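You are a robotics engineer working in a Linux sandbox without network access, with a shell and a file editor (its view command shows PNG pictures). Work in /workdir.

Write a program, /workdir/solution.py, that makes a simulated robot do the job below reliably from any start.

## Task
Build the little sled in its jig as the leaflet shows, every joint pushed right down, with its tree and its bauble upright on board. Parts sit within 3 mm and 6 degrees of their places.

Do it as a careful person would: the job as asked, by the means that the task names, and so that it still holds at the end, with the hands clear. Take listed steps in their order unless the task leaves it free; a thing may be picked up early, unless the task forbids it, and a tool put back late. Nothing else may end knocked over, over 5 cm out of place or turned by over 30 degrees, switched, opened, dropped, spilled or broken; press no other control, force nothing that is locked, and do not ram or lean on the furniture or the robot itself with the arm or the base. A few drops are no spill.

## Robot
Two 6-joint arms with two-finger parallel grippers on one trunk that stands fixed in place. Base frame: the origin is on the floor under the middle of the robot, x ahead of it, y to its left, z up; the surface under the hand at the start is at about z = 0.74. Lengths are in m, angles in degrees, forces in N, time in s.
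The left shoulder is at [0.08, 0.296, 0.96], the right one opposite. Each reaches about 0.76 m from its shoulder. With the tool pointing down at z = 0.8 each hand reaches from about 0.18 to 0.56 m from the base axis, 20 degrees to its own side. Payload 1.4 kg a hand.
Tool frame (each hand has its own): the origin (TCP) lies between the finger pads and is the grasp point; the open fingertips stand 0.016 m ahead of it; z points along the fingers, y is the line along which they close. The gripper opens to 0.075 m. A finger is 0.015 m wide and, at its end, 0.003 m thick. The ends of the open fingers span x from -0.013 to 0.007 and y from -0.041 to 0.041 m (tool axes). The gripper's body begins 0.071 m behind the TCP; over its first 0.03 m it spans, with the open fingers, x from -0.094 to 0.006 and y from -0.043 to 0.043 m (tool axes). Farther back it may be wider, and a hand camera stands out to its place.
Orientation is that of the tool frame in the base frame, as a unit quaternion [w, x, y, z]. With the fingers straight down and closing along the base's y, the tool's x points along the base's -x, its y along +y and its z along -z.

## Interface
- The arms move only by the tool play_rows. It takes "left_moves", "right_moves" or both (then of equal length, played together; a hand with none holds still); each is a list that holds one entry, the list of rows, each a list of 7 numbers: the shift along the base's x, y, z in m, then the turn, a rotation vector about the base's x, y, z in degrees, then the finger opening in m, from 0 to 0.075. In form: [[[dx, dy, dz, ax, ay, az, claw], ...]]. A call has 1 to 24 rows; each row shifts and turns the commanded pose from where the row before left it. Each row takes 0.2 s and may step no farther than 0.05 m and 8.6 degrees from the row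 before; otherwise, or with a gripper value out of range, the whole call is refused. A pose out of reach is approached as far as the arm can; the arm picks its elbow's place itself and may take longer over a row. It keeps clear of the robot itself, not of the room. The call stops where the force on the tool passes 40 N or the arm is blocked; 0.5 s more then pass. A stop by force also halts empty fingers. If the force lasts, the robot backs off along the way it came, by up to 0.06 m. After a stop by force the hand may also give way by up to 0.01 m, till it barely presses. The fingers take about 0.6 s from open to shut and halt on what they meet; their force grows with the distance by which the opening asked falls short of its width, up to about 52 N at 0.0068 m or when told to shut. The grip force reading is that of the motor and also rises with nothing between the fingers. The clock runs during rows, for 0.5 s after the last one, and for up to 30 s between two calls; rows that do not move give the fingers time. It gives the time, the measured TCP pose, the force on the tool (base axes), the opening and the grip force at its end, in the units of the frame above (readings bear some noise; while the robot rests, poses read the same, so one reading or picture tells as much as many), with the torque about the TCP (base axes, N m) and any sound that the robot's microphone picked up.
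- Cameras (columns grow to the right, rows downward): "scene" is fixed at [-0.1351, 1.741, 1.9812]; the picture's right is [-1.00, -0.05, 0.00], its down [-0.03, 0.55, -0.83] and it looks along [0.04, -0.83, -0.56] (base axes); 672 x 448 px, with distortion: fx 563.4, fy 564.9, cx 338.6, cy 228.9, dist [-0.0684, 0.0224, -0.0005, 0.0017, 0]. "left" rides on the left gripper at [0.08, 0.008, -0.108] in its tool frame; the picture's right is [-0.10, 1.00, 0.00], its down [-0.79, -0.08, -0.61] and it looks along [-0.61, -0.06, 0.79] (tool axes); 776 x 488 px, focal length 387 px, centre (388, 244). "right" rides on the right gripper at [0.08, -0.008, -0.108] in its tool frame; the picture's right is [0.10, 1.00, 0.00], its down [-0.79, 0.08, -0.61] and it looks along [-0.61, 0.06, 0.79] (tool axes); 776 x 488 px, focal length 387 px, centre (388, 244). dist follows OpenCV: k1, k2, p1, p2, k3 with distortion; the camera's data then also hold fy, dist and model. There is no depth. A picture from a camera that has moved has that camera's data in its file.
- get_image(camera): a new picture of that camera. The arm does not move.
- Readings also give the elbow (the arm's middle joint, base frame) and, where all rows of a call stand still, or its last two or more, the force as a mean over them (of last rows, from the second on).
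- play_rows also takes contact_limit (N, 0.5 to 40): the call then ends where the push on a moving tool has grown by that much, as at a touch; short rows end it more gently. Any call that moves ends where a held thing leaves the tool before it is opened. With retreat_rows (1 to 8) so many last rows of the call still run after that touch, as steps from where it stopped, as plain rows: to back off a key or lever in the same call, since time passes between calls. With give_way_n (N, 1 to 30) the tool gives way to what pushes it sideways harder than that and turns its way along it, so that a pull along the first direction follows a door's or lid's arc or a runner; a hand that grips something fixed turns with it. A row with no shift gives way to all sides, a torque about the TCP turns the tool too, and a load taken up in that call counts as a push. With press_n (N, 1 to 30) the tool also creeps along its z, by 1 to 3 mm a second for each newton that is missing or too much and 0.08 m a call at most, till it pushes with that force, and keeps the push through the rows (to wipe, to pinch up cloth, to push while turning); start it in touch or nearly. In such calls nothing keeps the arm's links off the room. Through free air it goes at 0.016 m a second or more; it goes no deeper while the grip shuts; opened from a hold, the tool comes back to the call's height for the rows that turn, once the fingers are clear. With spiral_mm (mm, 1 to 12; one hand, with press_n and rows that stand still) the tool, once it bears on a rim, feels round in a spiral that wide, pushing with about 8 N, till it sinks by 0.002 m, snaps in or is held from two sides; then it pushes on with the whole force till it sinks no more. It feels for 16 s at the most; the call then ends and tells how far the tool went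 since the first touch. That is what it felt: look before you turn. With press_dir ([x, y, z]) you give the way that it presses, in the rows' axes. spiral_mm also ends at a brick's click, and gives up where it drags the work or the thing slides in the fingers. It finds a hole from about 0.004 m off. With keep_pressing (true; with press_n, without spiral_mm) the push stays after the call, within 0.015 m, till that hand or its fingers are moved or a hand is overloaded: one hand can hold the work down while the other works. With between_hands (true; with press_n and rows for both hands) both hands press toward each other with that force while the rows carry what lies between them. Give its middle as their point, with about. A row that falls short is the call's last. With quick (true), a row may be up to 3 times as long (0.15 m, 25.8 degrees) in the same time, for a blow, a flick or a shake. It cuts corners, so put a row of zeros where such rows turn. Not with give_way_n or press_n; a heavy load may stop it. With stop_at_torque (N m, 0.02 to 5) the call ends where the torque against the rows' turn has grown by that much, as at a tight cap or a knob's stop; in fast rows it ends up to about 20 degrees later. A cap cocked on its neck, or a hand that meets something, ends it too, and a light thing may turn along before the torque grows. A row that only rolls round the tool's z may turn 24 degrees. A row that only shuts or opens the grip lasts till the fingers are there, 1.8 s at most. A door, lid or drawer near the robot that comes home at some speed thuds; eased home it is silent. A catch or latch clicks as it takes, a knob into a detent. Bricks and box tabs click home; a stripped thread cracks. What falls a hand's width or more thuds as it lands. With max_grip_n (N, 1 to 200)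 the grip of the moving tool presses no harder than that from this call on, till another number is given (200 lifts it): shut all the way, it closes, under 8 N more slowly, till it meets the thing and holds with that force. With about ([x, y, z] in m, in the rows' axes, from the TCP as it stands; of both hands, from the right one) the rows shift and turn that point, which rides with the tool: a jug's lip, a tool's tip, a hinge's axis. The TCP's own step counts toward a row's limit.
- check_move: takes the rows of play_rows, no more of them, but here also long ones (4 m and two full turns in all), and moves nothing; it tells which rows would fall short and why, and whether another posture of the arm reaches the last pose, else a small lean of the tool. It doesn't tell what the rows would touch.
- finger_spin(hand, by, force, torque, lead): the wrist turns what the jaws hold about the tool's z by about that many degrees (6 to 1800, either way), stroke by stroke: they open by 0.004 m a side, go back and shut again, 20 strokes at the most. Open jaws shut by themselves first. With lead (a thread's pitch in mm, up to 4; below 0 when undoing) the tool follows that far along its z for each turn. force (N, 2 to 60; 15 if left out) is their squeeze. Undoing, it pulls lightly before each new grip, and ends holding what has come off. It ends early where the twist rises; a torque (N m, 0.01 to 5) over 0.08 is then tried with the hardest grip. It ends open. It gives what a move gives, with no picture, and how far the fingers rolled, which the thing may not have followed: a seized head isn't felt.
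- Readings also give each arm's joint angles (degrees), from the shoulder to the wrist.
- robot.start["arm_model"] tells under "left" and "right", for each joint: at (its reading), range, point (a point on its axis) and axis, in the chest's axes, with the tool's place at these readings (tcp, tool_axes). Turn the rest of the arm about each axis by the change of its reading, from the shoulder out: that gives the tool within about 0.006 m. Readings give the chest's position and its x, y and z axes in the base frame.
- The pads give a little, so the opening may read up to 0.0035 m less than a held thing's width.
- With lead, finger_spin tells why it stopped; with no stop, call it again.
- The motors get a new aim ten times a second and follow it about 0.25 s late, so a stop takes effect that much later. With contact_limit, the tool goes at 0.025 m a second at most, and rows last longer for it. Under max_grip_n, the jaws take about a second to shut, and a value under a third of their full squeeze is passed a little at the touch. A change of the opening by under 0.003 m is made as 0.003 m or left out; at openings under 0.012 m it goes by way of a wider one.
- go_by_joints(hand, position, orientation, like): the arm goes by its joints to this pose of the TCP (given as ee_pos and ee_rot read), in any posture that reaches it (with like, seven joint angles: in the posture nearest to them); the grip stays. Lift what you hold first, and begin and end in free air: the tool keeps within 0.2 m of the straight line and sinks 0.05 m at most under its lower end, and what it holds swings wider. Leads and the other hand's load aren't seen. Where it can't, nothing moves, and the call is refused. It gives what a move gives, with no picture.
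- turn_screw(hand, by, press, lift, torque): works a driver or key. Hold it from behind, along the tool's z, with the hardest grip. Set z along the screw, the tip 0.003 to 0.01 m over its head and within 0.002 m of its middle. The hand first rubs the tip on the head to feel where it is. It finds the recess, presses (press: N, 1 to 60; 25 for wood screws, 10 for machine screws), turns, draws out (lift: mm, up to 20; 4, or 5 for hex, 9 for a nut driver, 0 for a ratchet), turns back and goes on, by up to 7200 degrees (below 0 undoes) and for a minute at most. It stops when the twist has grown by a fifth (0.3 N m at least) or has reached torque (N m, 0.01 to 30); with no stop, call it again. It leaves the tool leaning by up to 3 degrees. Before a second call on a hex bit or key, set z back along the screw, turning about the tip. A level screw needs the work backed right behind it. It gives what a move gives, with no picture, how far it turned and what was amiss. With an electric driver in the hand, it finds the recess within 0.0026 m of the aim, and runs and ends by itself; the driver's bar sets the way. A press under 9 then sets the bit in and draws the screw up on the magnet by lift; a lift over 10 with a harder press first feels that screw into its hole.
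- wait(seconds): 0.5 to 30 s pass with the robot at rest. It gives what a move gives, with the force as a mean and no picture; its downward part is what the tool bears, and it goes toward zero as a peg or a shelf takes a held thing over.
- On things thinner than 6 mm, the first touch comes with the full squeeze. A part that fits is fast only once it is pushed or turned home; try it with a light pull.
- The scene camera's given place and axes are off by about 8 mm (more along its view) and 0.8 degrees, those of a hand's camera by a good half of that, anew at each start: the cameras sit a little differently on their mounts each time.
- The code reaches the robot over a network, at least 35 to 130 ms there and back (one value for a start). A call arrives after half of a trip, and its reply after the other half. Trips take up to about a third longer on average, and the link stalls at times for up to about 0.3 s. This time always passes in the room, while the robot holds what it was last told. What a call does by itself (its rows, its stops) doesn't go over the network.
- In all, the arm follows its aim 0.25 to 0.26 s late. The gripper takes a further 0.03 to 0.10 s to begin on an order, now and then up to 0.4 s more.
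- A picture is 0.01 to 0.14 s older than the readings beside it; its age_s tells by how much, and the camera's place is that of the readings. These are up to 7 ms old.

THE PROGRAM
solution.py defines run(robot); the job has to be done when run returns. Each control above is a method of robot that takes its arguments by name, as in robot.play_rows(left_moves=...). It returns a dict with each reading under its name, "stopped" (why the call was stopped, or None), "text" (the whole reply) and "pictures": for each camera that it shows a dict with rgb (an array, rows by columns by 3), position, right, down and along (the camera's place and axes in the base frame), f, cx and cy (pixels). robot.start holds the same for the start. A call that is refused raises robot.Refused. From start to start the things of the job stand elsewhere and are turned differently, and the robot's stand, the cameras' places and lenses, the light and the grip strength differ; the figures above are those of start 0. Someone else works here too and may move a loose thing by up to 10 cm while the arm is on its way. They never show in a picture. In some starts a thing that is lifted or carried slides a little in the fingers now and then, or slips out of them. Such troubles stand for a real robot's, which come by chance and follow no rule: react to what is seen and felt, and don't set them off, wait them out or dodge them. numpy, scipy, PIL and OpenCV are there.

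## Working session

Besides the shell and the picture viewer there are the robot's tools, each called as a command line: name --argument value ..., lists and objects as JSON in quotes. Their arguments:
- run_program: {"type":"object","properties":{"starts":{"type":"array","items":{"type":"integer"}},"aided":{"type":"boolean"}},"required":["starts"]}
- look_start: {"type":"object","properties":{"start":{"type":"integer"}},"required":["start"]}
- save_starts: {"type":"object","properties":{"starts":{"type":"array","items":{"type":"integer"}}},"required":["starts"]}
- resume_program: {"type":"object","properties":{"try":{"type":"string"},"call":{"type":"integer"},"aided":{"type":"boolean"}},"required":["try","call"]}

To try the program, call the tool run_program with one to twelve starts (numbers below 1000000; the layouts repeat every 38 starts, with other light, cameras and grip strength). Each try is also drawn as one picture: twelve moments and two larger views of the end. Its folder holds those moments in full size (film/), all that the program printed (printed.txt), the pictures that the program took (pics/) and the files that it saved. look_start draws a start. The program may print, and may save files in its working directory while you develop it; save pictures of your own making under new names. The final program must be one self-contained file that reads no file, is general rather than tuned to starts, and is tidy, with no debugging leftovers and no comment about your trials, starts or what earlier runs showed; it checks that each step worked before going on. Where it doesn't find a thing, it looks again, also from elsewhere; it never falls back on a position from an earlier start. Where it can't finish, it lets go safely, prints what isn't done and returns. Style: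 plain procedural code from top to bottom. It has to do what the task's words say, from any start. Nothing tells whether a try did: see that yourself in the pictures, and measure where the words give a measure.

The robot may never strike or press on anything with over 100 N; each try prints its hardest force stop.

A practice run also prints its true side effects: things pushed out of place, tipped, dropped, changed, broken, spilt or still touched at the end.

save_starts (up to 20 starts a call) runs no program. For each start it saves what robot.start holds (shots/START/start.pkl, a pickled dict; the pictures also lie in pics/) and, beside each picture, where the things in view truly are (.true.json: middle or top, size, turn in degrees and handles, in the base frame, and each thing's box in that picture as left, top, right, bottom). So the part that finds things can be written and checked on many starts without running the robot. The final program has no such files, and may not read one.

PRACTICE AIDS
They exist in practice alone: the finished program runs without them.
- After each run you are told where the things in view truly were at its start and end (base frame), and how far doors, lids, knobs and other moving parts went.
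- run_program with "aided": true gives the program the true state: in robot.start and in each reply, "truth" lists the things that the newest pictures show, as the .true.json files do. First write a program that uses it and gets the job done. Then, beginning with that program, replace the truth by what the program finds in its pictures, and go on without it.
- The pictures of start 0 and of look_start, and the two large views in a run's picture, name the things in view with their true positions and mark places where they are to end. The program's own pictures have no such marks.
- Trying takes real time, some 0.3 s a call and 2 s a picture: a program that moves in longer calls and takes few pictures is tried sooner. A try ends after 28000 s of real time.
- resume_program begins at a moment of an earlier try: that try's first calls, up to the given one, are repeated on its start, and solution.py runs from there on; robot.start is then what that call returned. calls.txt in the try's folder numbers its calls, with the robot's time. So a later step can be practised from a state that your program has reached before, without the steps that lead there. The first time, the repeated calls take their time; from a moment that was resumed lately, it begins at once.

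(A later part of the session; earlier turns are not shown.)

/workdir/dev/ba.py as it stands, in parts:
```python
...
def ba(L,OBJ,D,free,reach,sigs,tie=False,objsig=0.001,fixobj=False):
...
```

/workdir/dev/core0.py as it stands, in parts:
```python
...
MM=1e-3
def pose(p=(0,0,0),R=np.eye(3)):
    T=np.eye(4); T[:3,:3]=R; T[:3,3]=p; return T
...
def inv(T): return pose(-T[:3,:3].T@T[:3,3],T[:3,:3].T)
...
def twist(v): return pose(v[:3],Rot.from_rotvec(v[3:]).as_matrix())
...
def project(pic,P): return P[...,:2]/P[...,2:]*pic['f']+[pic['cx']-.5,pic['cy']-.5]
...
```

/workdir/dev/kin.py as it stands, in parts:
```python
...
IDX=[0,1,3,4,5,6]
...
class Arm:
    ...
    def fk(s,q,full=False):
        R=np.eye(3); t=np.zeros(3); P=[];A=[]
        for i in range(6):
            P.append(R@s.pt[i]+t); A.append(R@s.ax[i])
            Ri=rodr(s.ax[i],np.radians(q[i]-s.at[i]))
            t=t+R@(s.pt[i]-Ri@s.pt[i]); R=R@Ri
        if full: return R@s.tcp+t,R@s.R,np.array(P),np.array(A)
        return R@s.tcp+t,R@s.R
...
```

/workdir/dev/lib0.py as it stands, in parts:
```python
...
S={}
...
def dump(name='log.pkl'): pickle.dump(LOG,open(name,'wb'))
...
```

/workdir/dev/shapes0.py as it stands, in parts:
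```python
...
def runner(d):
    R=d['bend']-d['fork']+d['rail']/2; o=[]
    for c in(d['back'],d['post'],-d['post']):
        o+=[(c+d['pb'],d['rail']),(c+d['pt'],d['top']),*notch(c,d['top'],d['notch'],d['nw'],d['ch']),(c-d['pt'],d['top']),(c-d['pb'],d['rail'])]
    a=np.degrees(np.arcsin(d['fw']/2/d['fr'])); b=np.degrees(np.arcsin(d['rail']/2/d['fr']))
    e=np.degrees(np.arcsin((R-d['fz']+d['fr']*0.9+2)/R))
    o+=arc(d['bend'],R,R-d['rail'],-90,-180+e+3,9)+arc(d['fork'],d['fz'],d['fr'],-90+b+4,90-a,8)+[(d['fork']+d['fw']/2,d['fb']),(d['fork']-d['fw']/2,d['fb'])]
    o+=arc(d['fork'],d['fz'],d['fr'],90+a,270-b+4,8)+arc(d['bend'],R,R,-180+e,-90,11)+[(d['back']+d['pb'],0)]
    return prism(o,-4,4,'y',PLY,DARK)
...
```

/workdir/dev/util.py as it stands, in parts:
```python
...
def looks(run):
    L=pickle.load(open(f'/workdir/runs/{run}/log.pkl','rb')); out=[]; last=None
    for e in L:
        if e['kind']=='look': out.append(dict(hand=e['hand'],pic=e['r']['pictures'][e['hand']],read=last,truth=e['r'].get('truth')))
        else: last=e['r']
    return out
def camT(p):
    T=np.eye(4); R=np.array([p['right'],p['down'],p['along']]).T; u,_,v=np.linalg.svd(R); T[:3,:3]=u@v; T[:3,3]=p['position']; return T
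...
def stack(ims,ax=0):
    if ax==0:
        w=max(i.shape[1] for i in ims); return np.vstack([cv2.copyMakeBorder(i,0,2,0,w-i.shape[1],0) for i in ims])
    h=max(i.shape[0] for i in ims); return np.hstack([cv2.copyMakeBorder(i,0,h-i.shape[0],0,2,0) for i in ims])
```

```bash
cd /workdir/dev; python3 - <<'E'
from util import *
L=looks('007_start2')
ims=[cv2.rotate((255*(l['pic']['rgb'][...,::-1]/255.)**0.7).astype('u1'),cv2.ROTATE_180) for l in L]
print([l['read']['left_ee_pos'] for l in L[10:]])
cv2.imwrite('/workdir/pics/m1.png',stack([stack([ims[i],ims[j]],1) for i,j in((0,6),(10,11),(13,15),(16,17))]))
E
```

```text
[[0.3796, 0.2022, 0.8896], [0.3812, 0.201, 0.8894], [0.3801, 0.1995, 0.8898], [0.3812, 0.2012, 0.8888], [0.3804, 0.2016, 0.8894], [0.3824, 0.2093, 0.8908], [0.3812, 0.2027, 0.8894], [0.3798, 0.2, 0.8905]]
```

View /workdir/pics/m1.png

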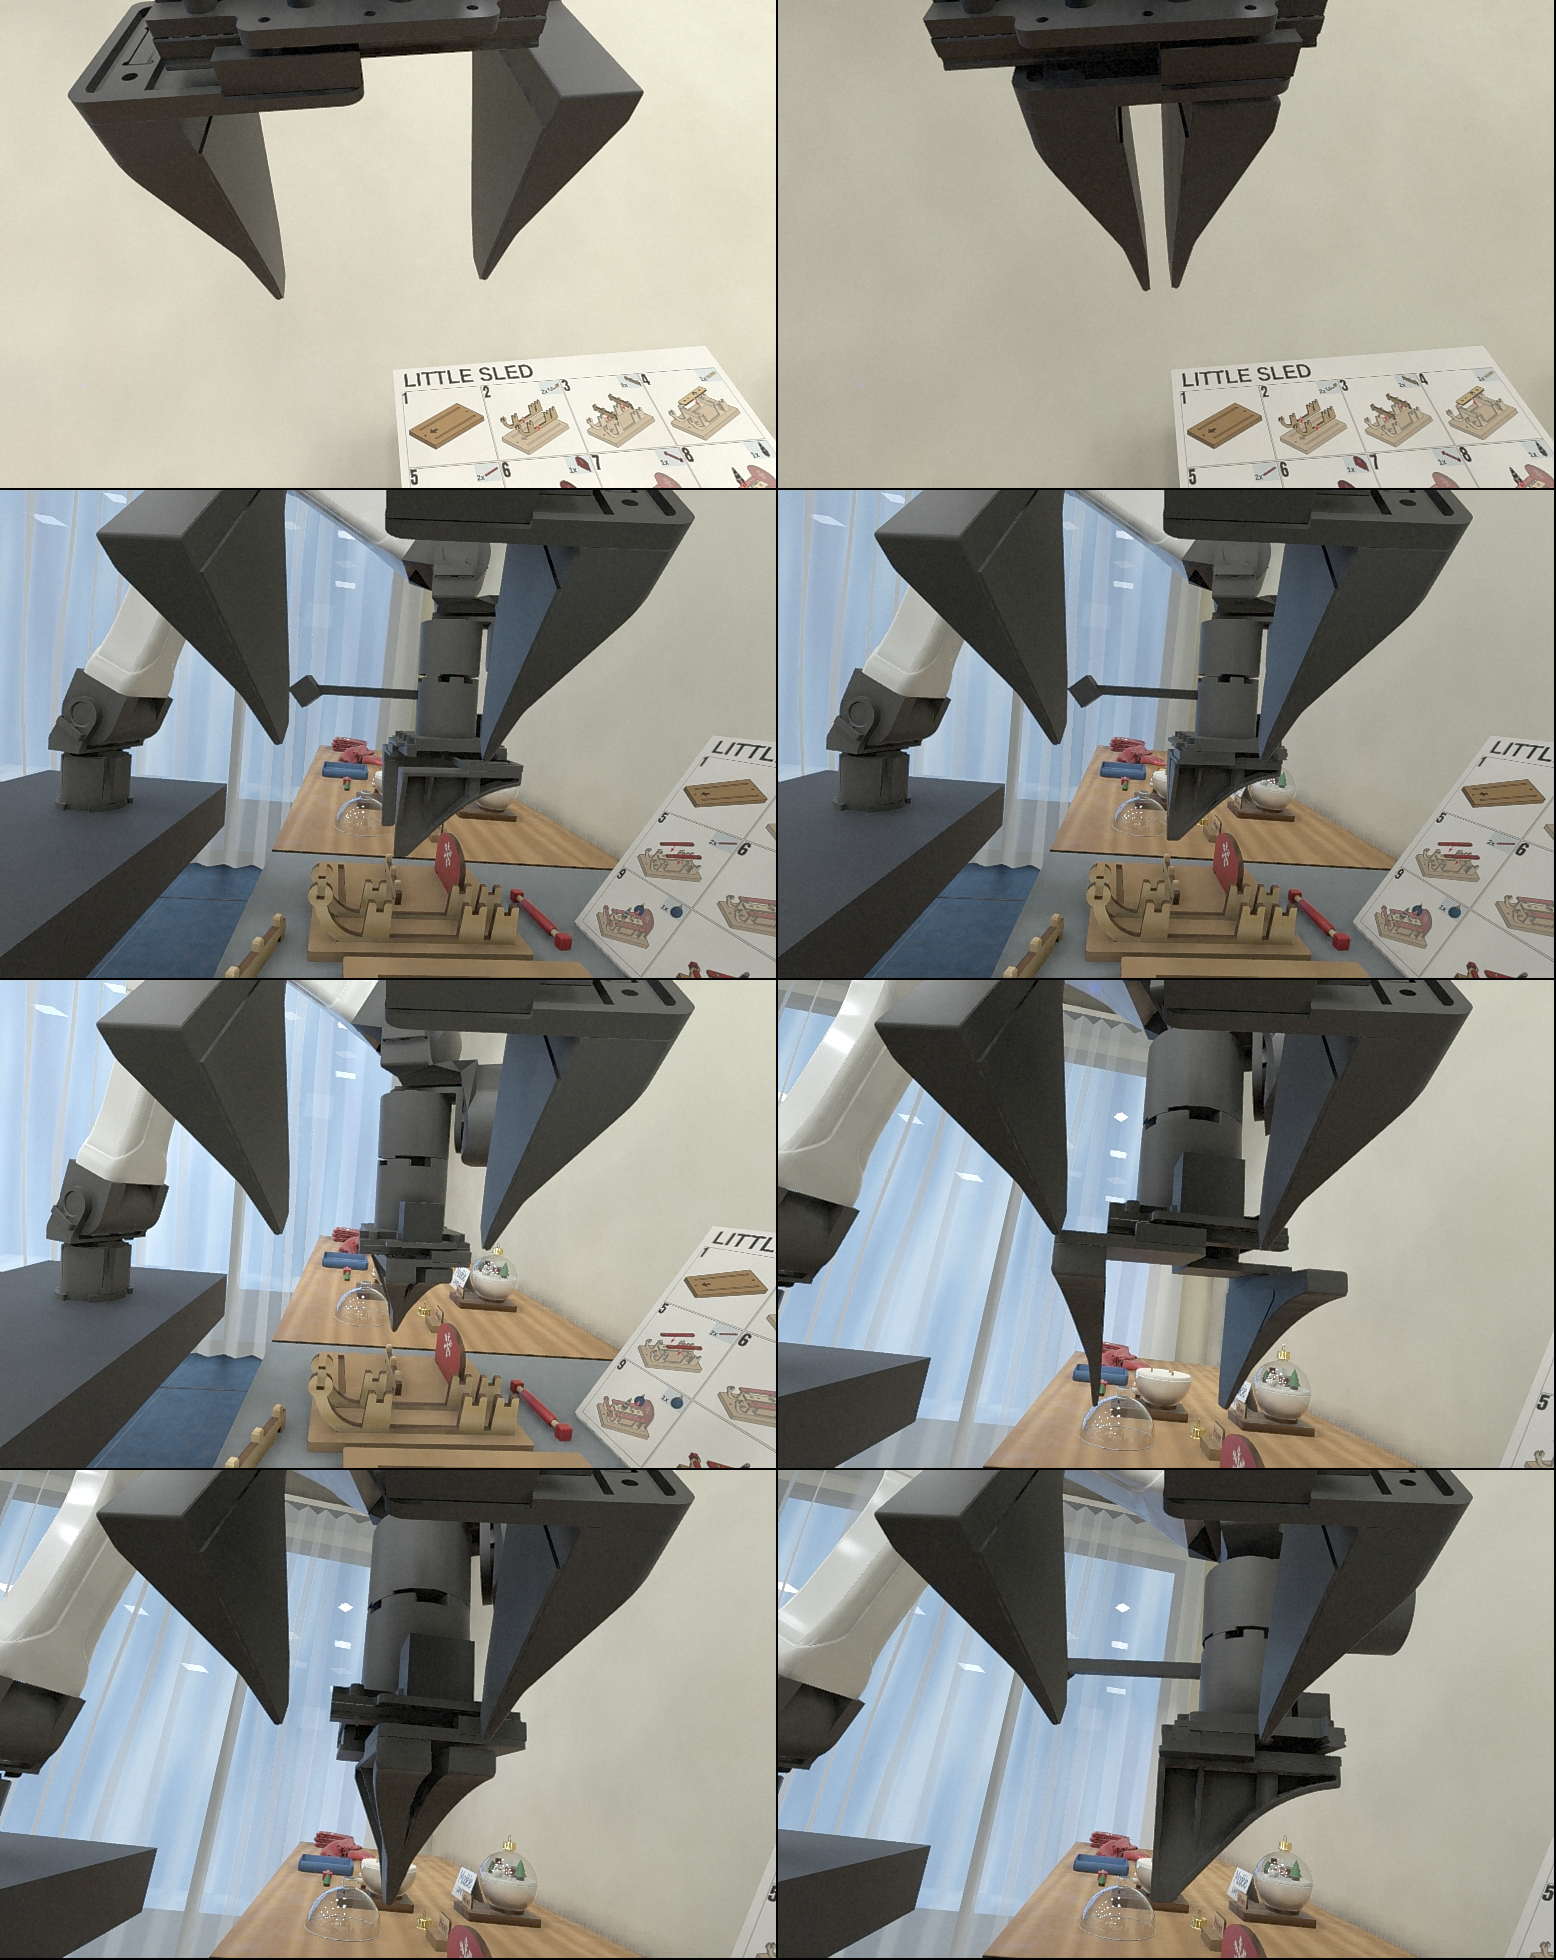

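```bash
cd /workdir/dev; cat > t4.py <<'E'
from util import *; from core0 import *
L=looks('007_start2')
for h,ls in(('left',L[0:10:2]),('right',L[1:10:2])):
    l=ls[0]; Tt=pose(l['read'][h+'_ee_pos'],Rot.from_quat(np.roll(l['read'][h+'_ee_rot'],-1)).as_matrix())
    C=inv(Tt)@camT(l['pic']); print(h,C.round(4))
    res={}
    for phi in np.r_[np.arange(30,36,.25),np.arange(36,56,1.)]:
        s=np.linspace(-1.0,1.0,2001); d=np.c_[-np.sin(np.radians(phi))+0*s,s,np.cos(np.radians(phi))+0*s]
        rows=[]
        for l in ls[:4]:
            p=l['pic']; uv=project(p,d@C[:3,:3]).astype('f'); g=cv2.remap(p['rgb'].astype('f').mean(2),uv[:,0][None],uv[:,1][None],cv2.INTER_LINEAR,borderMode=cv2.BORDER_REPLICATE)[0]
            m=g<(np.percentile(g,90)+55)/2; e=np.flatnonzero(np.diff(m.astype(int)))
            if len(e)==4: rows.append((l['read'][h+'_width'],s[e]+.0005))
        if len(rows)<3: continue
        w=np.array([r[0] for r in rows]); S=np.array([r[1] for r in rows]); out=[]
        for k,sg in enumerate((-1,-1,1,1)):
            a,b=np.polyfit(w/2*sg,S[:,k],1); rho=1/a
            out.append('(%5.1f %5.1f %5.1f)'%tuple((C[:3,3]+np.array([-np.sin(np.radians(phi))*rho,b*rho,np.cos(np.radians(phi))*rho]))*1000))
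        if phi<34 or phi%2==0: print(phi,len(rows),*out)
E
python3 t4.py
```

```text
left [[-9.700e-02 -7.883e-01 -6.076e-01  7.870e-02]
 [ 9.953e-01 -7.650e-02 -5.970e-02  8.100e-03]
 [ 6.000e-04 -6.105e-01  7.920e-01 -1.094e-01]
 [ 0.000e+00  0.000e+00  0.000e+00  1.000e+00]]
31.0 3 (  1.3  -0.6  19.3) (  5.9   2.8  11.7) (  1.7   2.6  18.7) (  3.4   5.4  15.9)
31.25 4 (  1.8  -0.8  17.2) (  1.7   2.5  17.4) (  1.1   2.6  18.4) (  3.1   5.7  15.0)
31.5 4 (  1.9  -1.1  15.9) (  1.2   2.6  17.0) (  0.1   2.6  18.7) (  2.9   6.0  14.2)
31.75 4 (  2.3  -1.1  13.9) (  0.3   2.5  17.2) ( -0.7   2.6  18.9) (  3.0   6.2  12.8)
32.0 4 (  1.9  -1.4  13.4) ( -0.6   2.4  17.5) ( -1.3   2.6  18.5) (  3.1   6.5  11.6)
32.25 4 (  1.9  -1.6  12.3) ( -1.4   2.5  17.4) ( -1.9   2.4  18.2) (  3.2   6.6  10.2)
32.5 4 (  1.7  -1.8  11.3) ( -2.1   2.5  17.3) ( -2.4   2.4  17.8) (  3.0   6.9   9.4)
32.75 4 (  2.0  -2.0   9.8) ( -3.1   2.5  17.6) ( -3.6   2.5  18.5) (  2.9   7.1   8.3)
33.0 4 (  1.7  -2.2   9.2) ( -3.5   2.5  17.1) ( -4.3   2.5  18.3) (  3.0   7.4   7.1)
33.25 4 (  1.9  -2.4   7.6) ( -4.5   2.5  17.4) ( -4.8   2.5  17.9) (  3.1   7.4   5.8)
33.5 4 (  1.7  -2.6   6.9) ( -5.1   2.5  17.1) ( -5.7   2.5  18.1) (  2.9   7.7   5.1)
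33.75 4 (  2.0  -2.6   5.3) ( -5.9   2.6  17.2) ( -6.8   2.5  18.4) (  3.0   7.9   3.9)
34.0 4 (  2.0  -2.9   4.2) ( -6.8   2.6  17.3) ( -7.7   2.6  18.6) (  2.8   8.2   3.0)
36.0 4 (  1.5  -4.3  -3.3) (-11.2   2.6  14.2) (-11.7   2.7  15.0) (  3.0   9.6  -5.4)
38.0 4 (  1.7  -6.0 -10.9) (-15.1   2.6  10.6) (-15.4   2.8  11.0) (  3.7  11.7 -13.5)
40.0 4 (  1.8  -8.7 -17.8) (-18.3   2.7   6.1) (-18.7   2.8   6.6) (  3.6  14.6 -20.0)
42.0 4 (  1.7 -11.2 -23.9) (-22.3   2.7   2.7) (-22.3   2.9   2.7) (  3.7  17.2 -26.1)
44.0 4 (  1.7 -13.5 -29.7) (-25.7   2.5  -1.3) (-25.6   3.2  -1.5) (  3.6  19.6 -31.7)
46.0 4 (  1.7 -15.6 -35.1) (-29.7   2.2  -4.8) (-29.4   3.5  -5.1) (  3.5  21.9 -36.9)
48.0 4 (  1.6 -17.7 -40.0) (-32.4   2.3  -9.4) (-32.8   3.8  -9.0) (  3.7  24.0 -41.9)
50.0 4 (  1.4 -19.7 -44.6) (-36.4   2.0 -12.9) (-36.3   4.1 -13.0) (  3.2  26.0 -46.1)
52.0 4 (  1.5 -21.4 -49.2) (-39.5   1.9 -17.1) (-40.1   4.5 -16.7) (  1.7  27.7 -49.3)
54.0 4 (  1.9 -22.0 -53.7) (-43.3   1.7 -20.8) (-43.4   4.8 -20.8) (  1.0  28.2 -53.0)
right [[ 9.720e-02 -7.879e-01 -6.081e-01  7.920e-02]
 [ 9.953e-01  7.710e-02  5.920e-02 -8.500e-03]
 [ 3.000e-04 -6.110e-01  7.916e-01 -1.080e-01]
 [ 0.000e+00  0.000e+00  0.000e+00  1.000e+00]]
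40.0 4 ( -3.3  -4.3  -9.6) (-15.4   2.6   4.8) (-16.5   2.3   6.1) ( -1.7   8.6 -11.5)
42.0 4 ( -3.2  -5.5 -16.4) (-19.8   2.5   2.0) (-20.0   2.4   2.2) ( -1.4   9.8 -18.4)
44.0 4 ( -3.0  -7.9 -22.8) (-23.4   2.5  -1.7) (-23.8   2.5  -1.3) ( -1.4  12.3 -24.5)
46.0 4 ( -3.4 -10.4 -28.2) (-27.5   2.3  -4.9) (-26.9   2.5  -5.5) ( -1.1  14.6 -30.4)
48.0 4 ( -3.3 -12.6 -33.7) (-30.8   2.1  -8.9) (-30.5   2.8  -9.1) ( -0.9  16.6 -35.8)
50.0 4 ( -3.3 -14.7 -38.7) (-34.2   1.9 -12.8) (-33.9   3.1 -13.0) ( -1.2  18.9 -40.5)
52.0 4 ( -3.1 -16.6 -43.7) (-38.1   1.7 -16.3) (-37.4   3.4 -16.8) ( -1.0  20.8 -45.2)
54.0 4 ( -3.1 -18.5 -48.1) (-41.2   1.5 -20.5) (-40.6   3.5 -20.9) ( -1.2  22.8 -49.5)
```

```bash
cd /workdir/dev; sed -i "s/o+=\[(c+d\['pb'\],d\['rail'\]),(c+d\['pt'\],d\['top'\])/o+=[(c+d['pt'],d['rail']),(c+d['pt'],d['top'])/; s/(d\['back'\]+d\['pb'\],0)/(d['back']+d['pt'],0)/" shapes0.py; cat > t5.py <<'E'
from ba import *
from kin import *
from scipy.optimize import least_squares
Ts,OBJ,D=pickle.load(open('/workdir/dev/ba2.pkl','rb'))
for l,T in zip(L,Ts): l['T']=T
D.update(jx1=114.5,gauge=40,sx0=-100.3)
F=[k for k in D if k not in('rkx',)]
for r,s in((14,[6,5,4,4,3,3]),(12,[4,4,3,3]),(10,[3,3,2,2]),(6,[2,1.5,1.5,1.5]),(5,[1.5,1,1,1]),(4,[1,1,.7,.7])): o=ba(L,OBJ,D,F,r,s)
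print(o[:2],np.array(o[2])); print({k:round(float(v),2) for k,v in D.items()})
pickle.dump(([l['T'] for l in L],OBJ,D),open('/workdir/dev/ba3.pkl','wb'))
st=pickle.load(open('/workdir/shots/11/start.pkl','rb'))
for h in('left','right'):
    a=Arm(st,h); ls=[l for i,l in enumerate(L) if l['hand']==h and i!=6]
    def res(x,mode):
        o=[]
        for l in ls:
            q=np.array(l['read'][h+'_joint angles'])[IDX]; p,R,P,A=a.fk(q,True)
            Tt=pose(l['read'][h+'_ee_pos'],Rot.from_quat(np.roll(l['read'][h+'_ee_rot'],-1)).as_matrix()); C=inv(Tt)@camT(l['pic'])
            com=p+R@[-.04,0,-.1]; tau=np.sum(np.cross(com-P,[0,0,-1])*A,1)
            T=Tt@inv(pose(p,R))@pose(*a.fk(q+x[:6]+mode*x[12:18]*tau))@twist(x[6:12]*MM)
            E=inv(T)@l['T']@inv(C); o.append(np.r_[E[:3,3]*1000,np.degrees(Rot.from_matrix(E[:3,:3]).as_rotvec())*3])
        return np.r_[np.ravel(o),x[:6]/3,x[6:9]/5,x[9:12]/10,x[12:]/10]
    for mode in(0,1):
        s=least_squares(res,np.zeros(18),args=(mode,)); r=s.fun[:-18].reshape(-1,6)/[1,1,1,3,3,3]
        print(h,mode,s.x.round(2),'rms',r.std(0).round(2))
    print(r.round(1))
E
python3 t5.py
```

```text
(np.float64(0.8282372107551992), np.float64(0.28345019609137634)) [0.81 0.82 0.8  0.82 0.83 0.81 0.61 0.83 0.83 0.82 0.84 0.83 0.84 0.85
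 0.84 0.83 0.84 0.84 0.83 0.83 0.83 0.84 0.85 0.84 0.78]
{'post': 52.48, 'back': 89.45, 'fork': -115.52, 'rail': 12.03, 'top': 49.91, 'notch': 40.02, 'nw': 8.28, 'ch': 2.2, 'pb': 15.88, 'pt': 12.65, 'fr': 12.47, 'fz': 56.0, 'fw': 8.52, 'fb': 51.99, 'bend': -65.41, 'gauge': 40.03, 'bh': 22.0, 'bn': 9.77, 'peg': 42.02, 'pegw': 8.12, 'bs': 49.58, 'bk': 9.78, 'tree': -27.9, 'treer': 3.18, 'ball': 20.04, 'ballr': 10.34, 'hole': 8.33, 'sr': 4.38, 'jh': 15.98, 'jx0': -131.5, 'jx1': 114.63, 'jw': 68.11, 'sx0': -100.31, 'sx1': 96.85, 'sw': 8.22, 'sd': 10.0, 'a0': -91.53, 'a1': -71.5, 'a2': -55.49, 'aw': 17.51, 'asw': 6.0, 'rk1': -85.01, 'rk2': -39.96, 'rkx': -10.0, 'rby': 41.99, 'rb0': 65.11, 'rb1': -14.97, 'rb2': -84.98, 'rsw': 9.46, 'rsl': 111.8, 'railx': 39.0, 'slaty': 60.0, 'neck': 3.89, 'bar': 6.59, 'n0': 33.72}
left 0 [ 0.41  0.98 -0.66  0.55  0.47 -2.89 -3.98 -2.53  6.44 -0.29  3.82  2.28
  0.    0.    0.    0.    0.    0.  ] rms [1.82 1.48 1.05 0.26 0.37 0.17]
left 1 [ 4.000e-01  1.640e+00 -1.010e+00  6.300e-01  3.800e-01 -2.900e+00
 -3.550e+00 -2.350e+00  6.830e+00 -1.540e+00  5.650e+00  2.260e+00
 -0.000e+00 -1.830e+00  9.100e-01  4.390e+00 -1.175e+01  1.000e-02] rms [1.69 1.16 0.65 0.26 0.35 0.16]
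[[ 0.4 -0.8  0.4  0.1 -0.1 -0.3]
 [-1.  -2.4  0.7  0.1 -0.3 -0.2]
 [-1.  -1.4 -0.1  0.5 -0.2 -0.1]
 [-1.1 -0.8 -0.6  0.3 -0.1  0.1]
 [-1.1 -0.4 -0.8  0.1 -0.4 -0.1]
 [-0.3  0.7  0.1  0.2  0.2 -0.1]
 [-0.5 -1.2  0.8  0.1 -0.5  0.1]
 [-0.7  0.  -0.3 -0.2  0.1 -0. ]
 [ 0.1 -0.1 -0.1 -0.   0.1 -0.1]
 [ 1.1  0.3 -0.9 -0.3  0.2  0.3]
 [-2.2  0.4  0.4 -0.1 -0.1  0.2]
 [ 0.3  1.4  0.1 -0.4  0.1  0.2]
 [-1.5  1.3 -0.3 -0.5 -0.2  0. ]
 [ 2.6  0.6 -0.5  0.1  0.3 -0. ]
 [ 4.7  2.2  1.6  0.   1.   0.1]]
right 0 [ 0.16  0.65  0.2  -0.58  0.57  0.41 -2.43  1.57 -3.14 -8.09  4.68 -0.01
  0.    0.    0.    0.    0.    0.  ] rms [1.01 0.53 0.94 0.32 0.34 0.23]
right 1 [ 0.07 -1.17  0.42 -0.78  0.41  0.35 -3.08  1.79  0.61 -5.94  7.1  -0.09
  0.    1.94  2.16  2.18  5.46  0.01] rms [0.9  0.46 0.82 0.17 0.2  0.25]
[[-0.6 -0.1 -0.   0.1  0.  -0.3]
 [ 1.  -0.   0.1  0.1  0.1 -0.3]
 [ 0.7  0.6  0.6  0.1  0.4 -0. ]
 [ 0.8 -0.4  0.9  0.2  0.1 -0.2]
 [-0.4 -0.8  0.2 -0.4 -0.3  0.4]
 [-0.9  0.1  0.9  0.   0.1  0.3]
 [-1.7 -0.3 -1.6 -0.1 -0.2 -0.2]
 [ 1.   0.8 -1.2 -0.2 -0.1  0.1]
 [-0.1  0.2  0.1  0.   0.1  0.2]]
```

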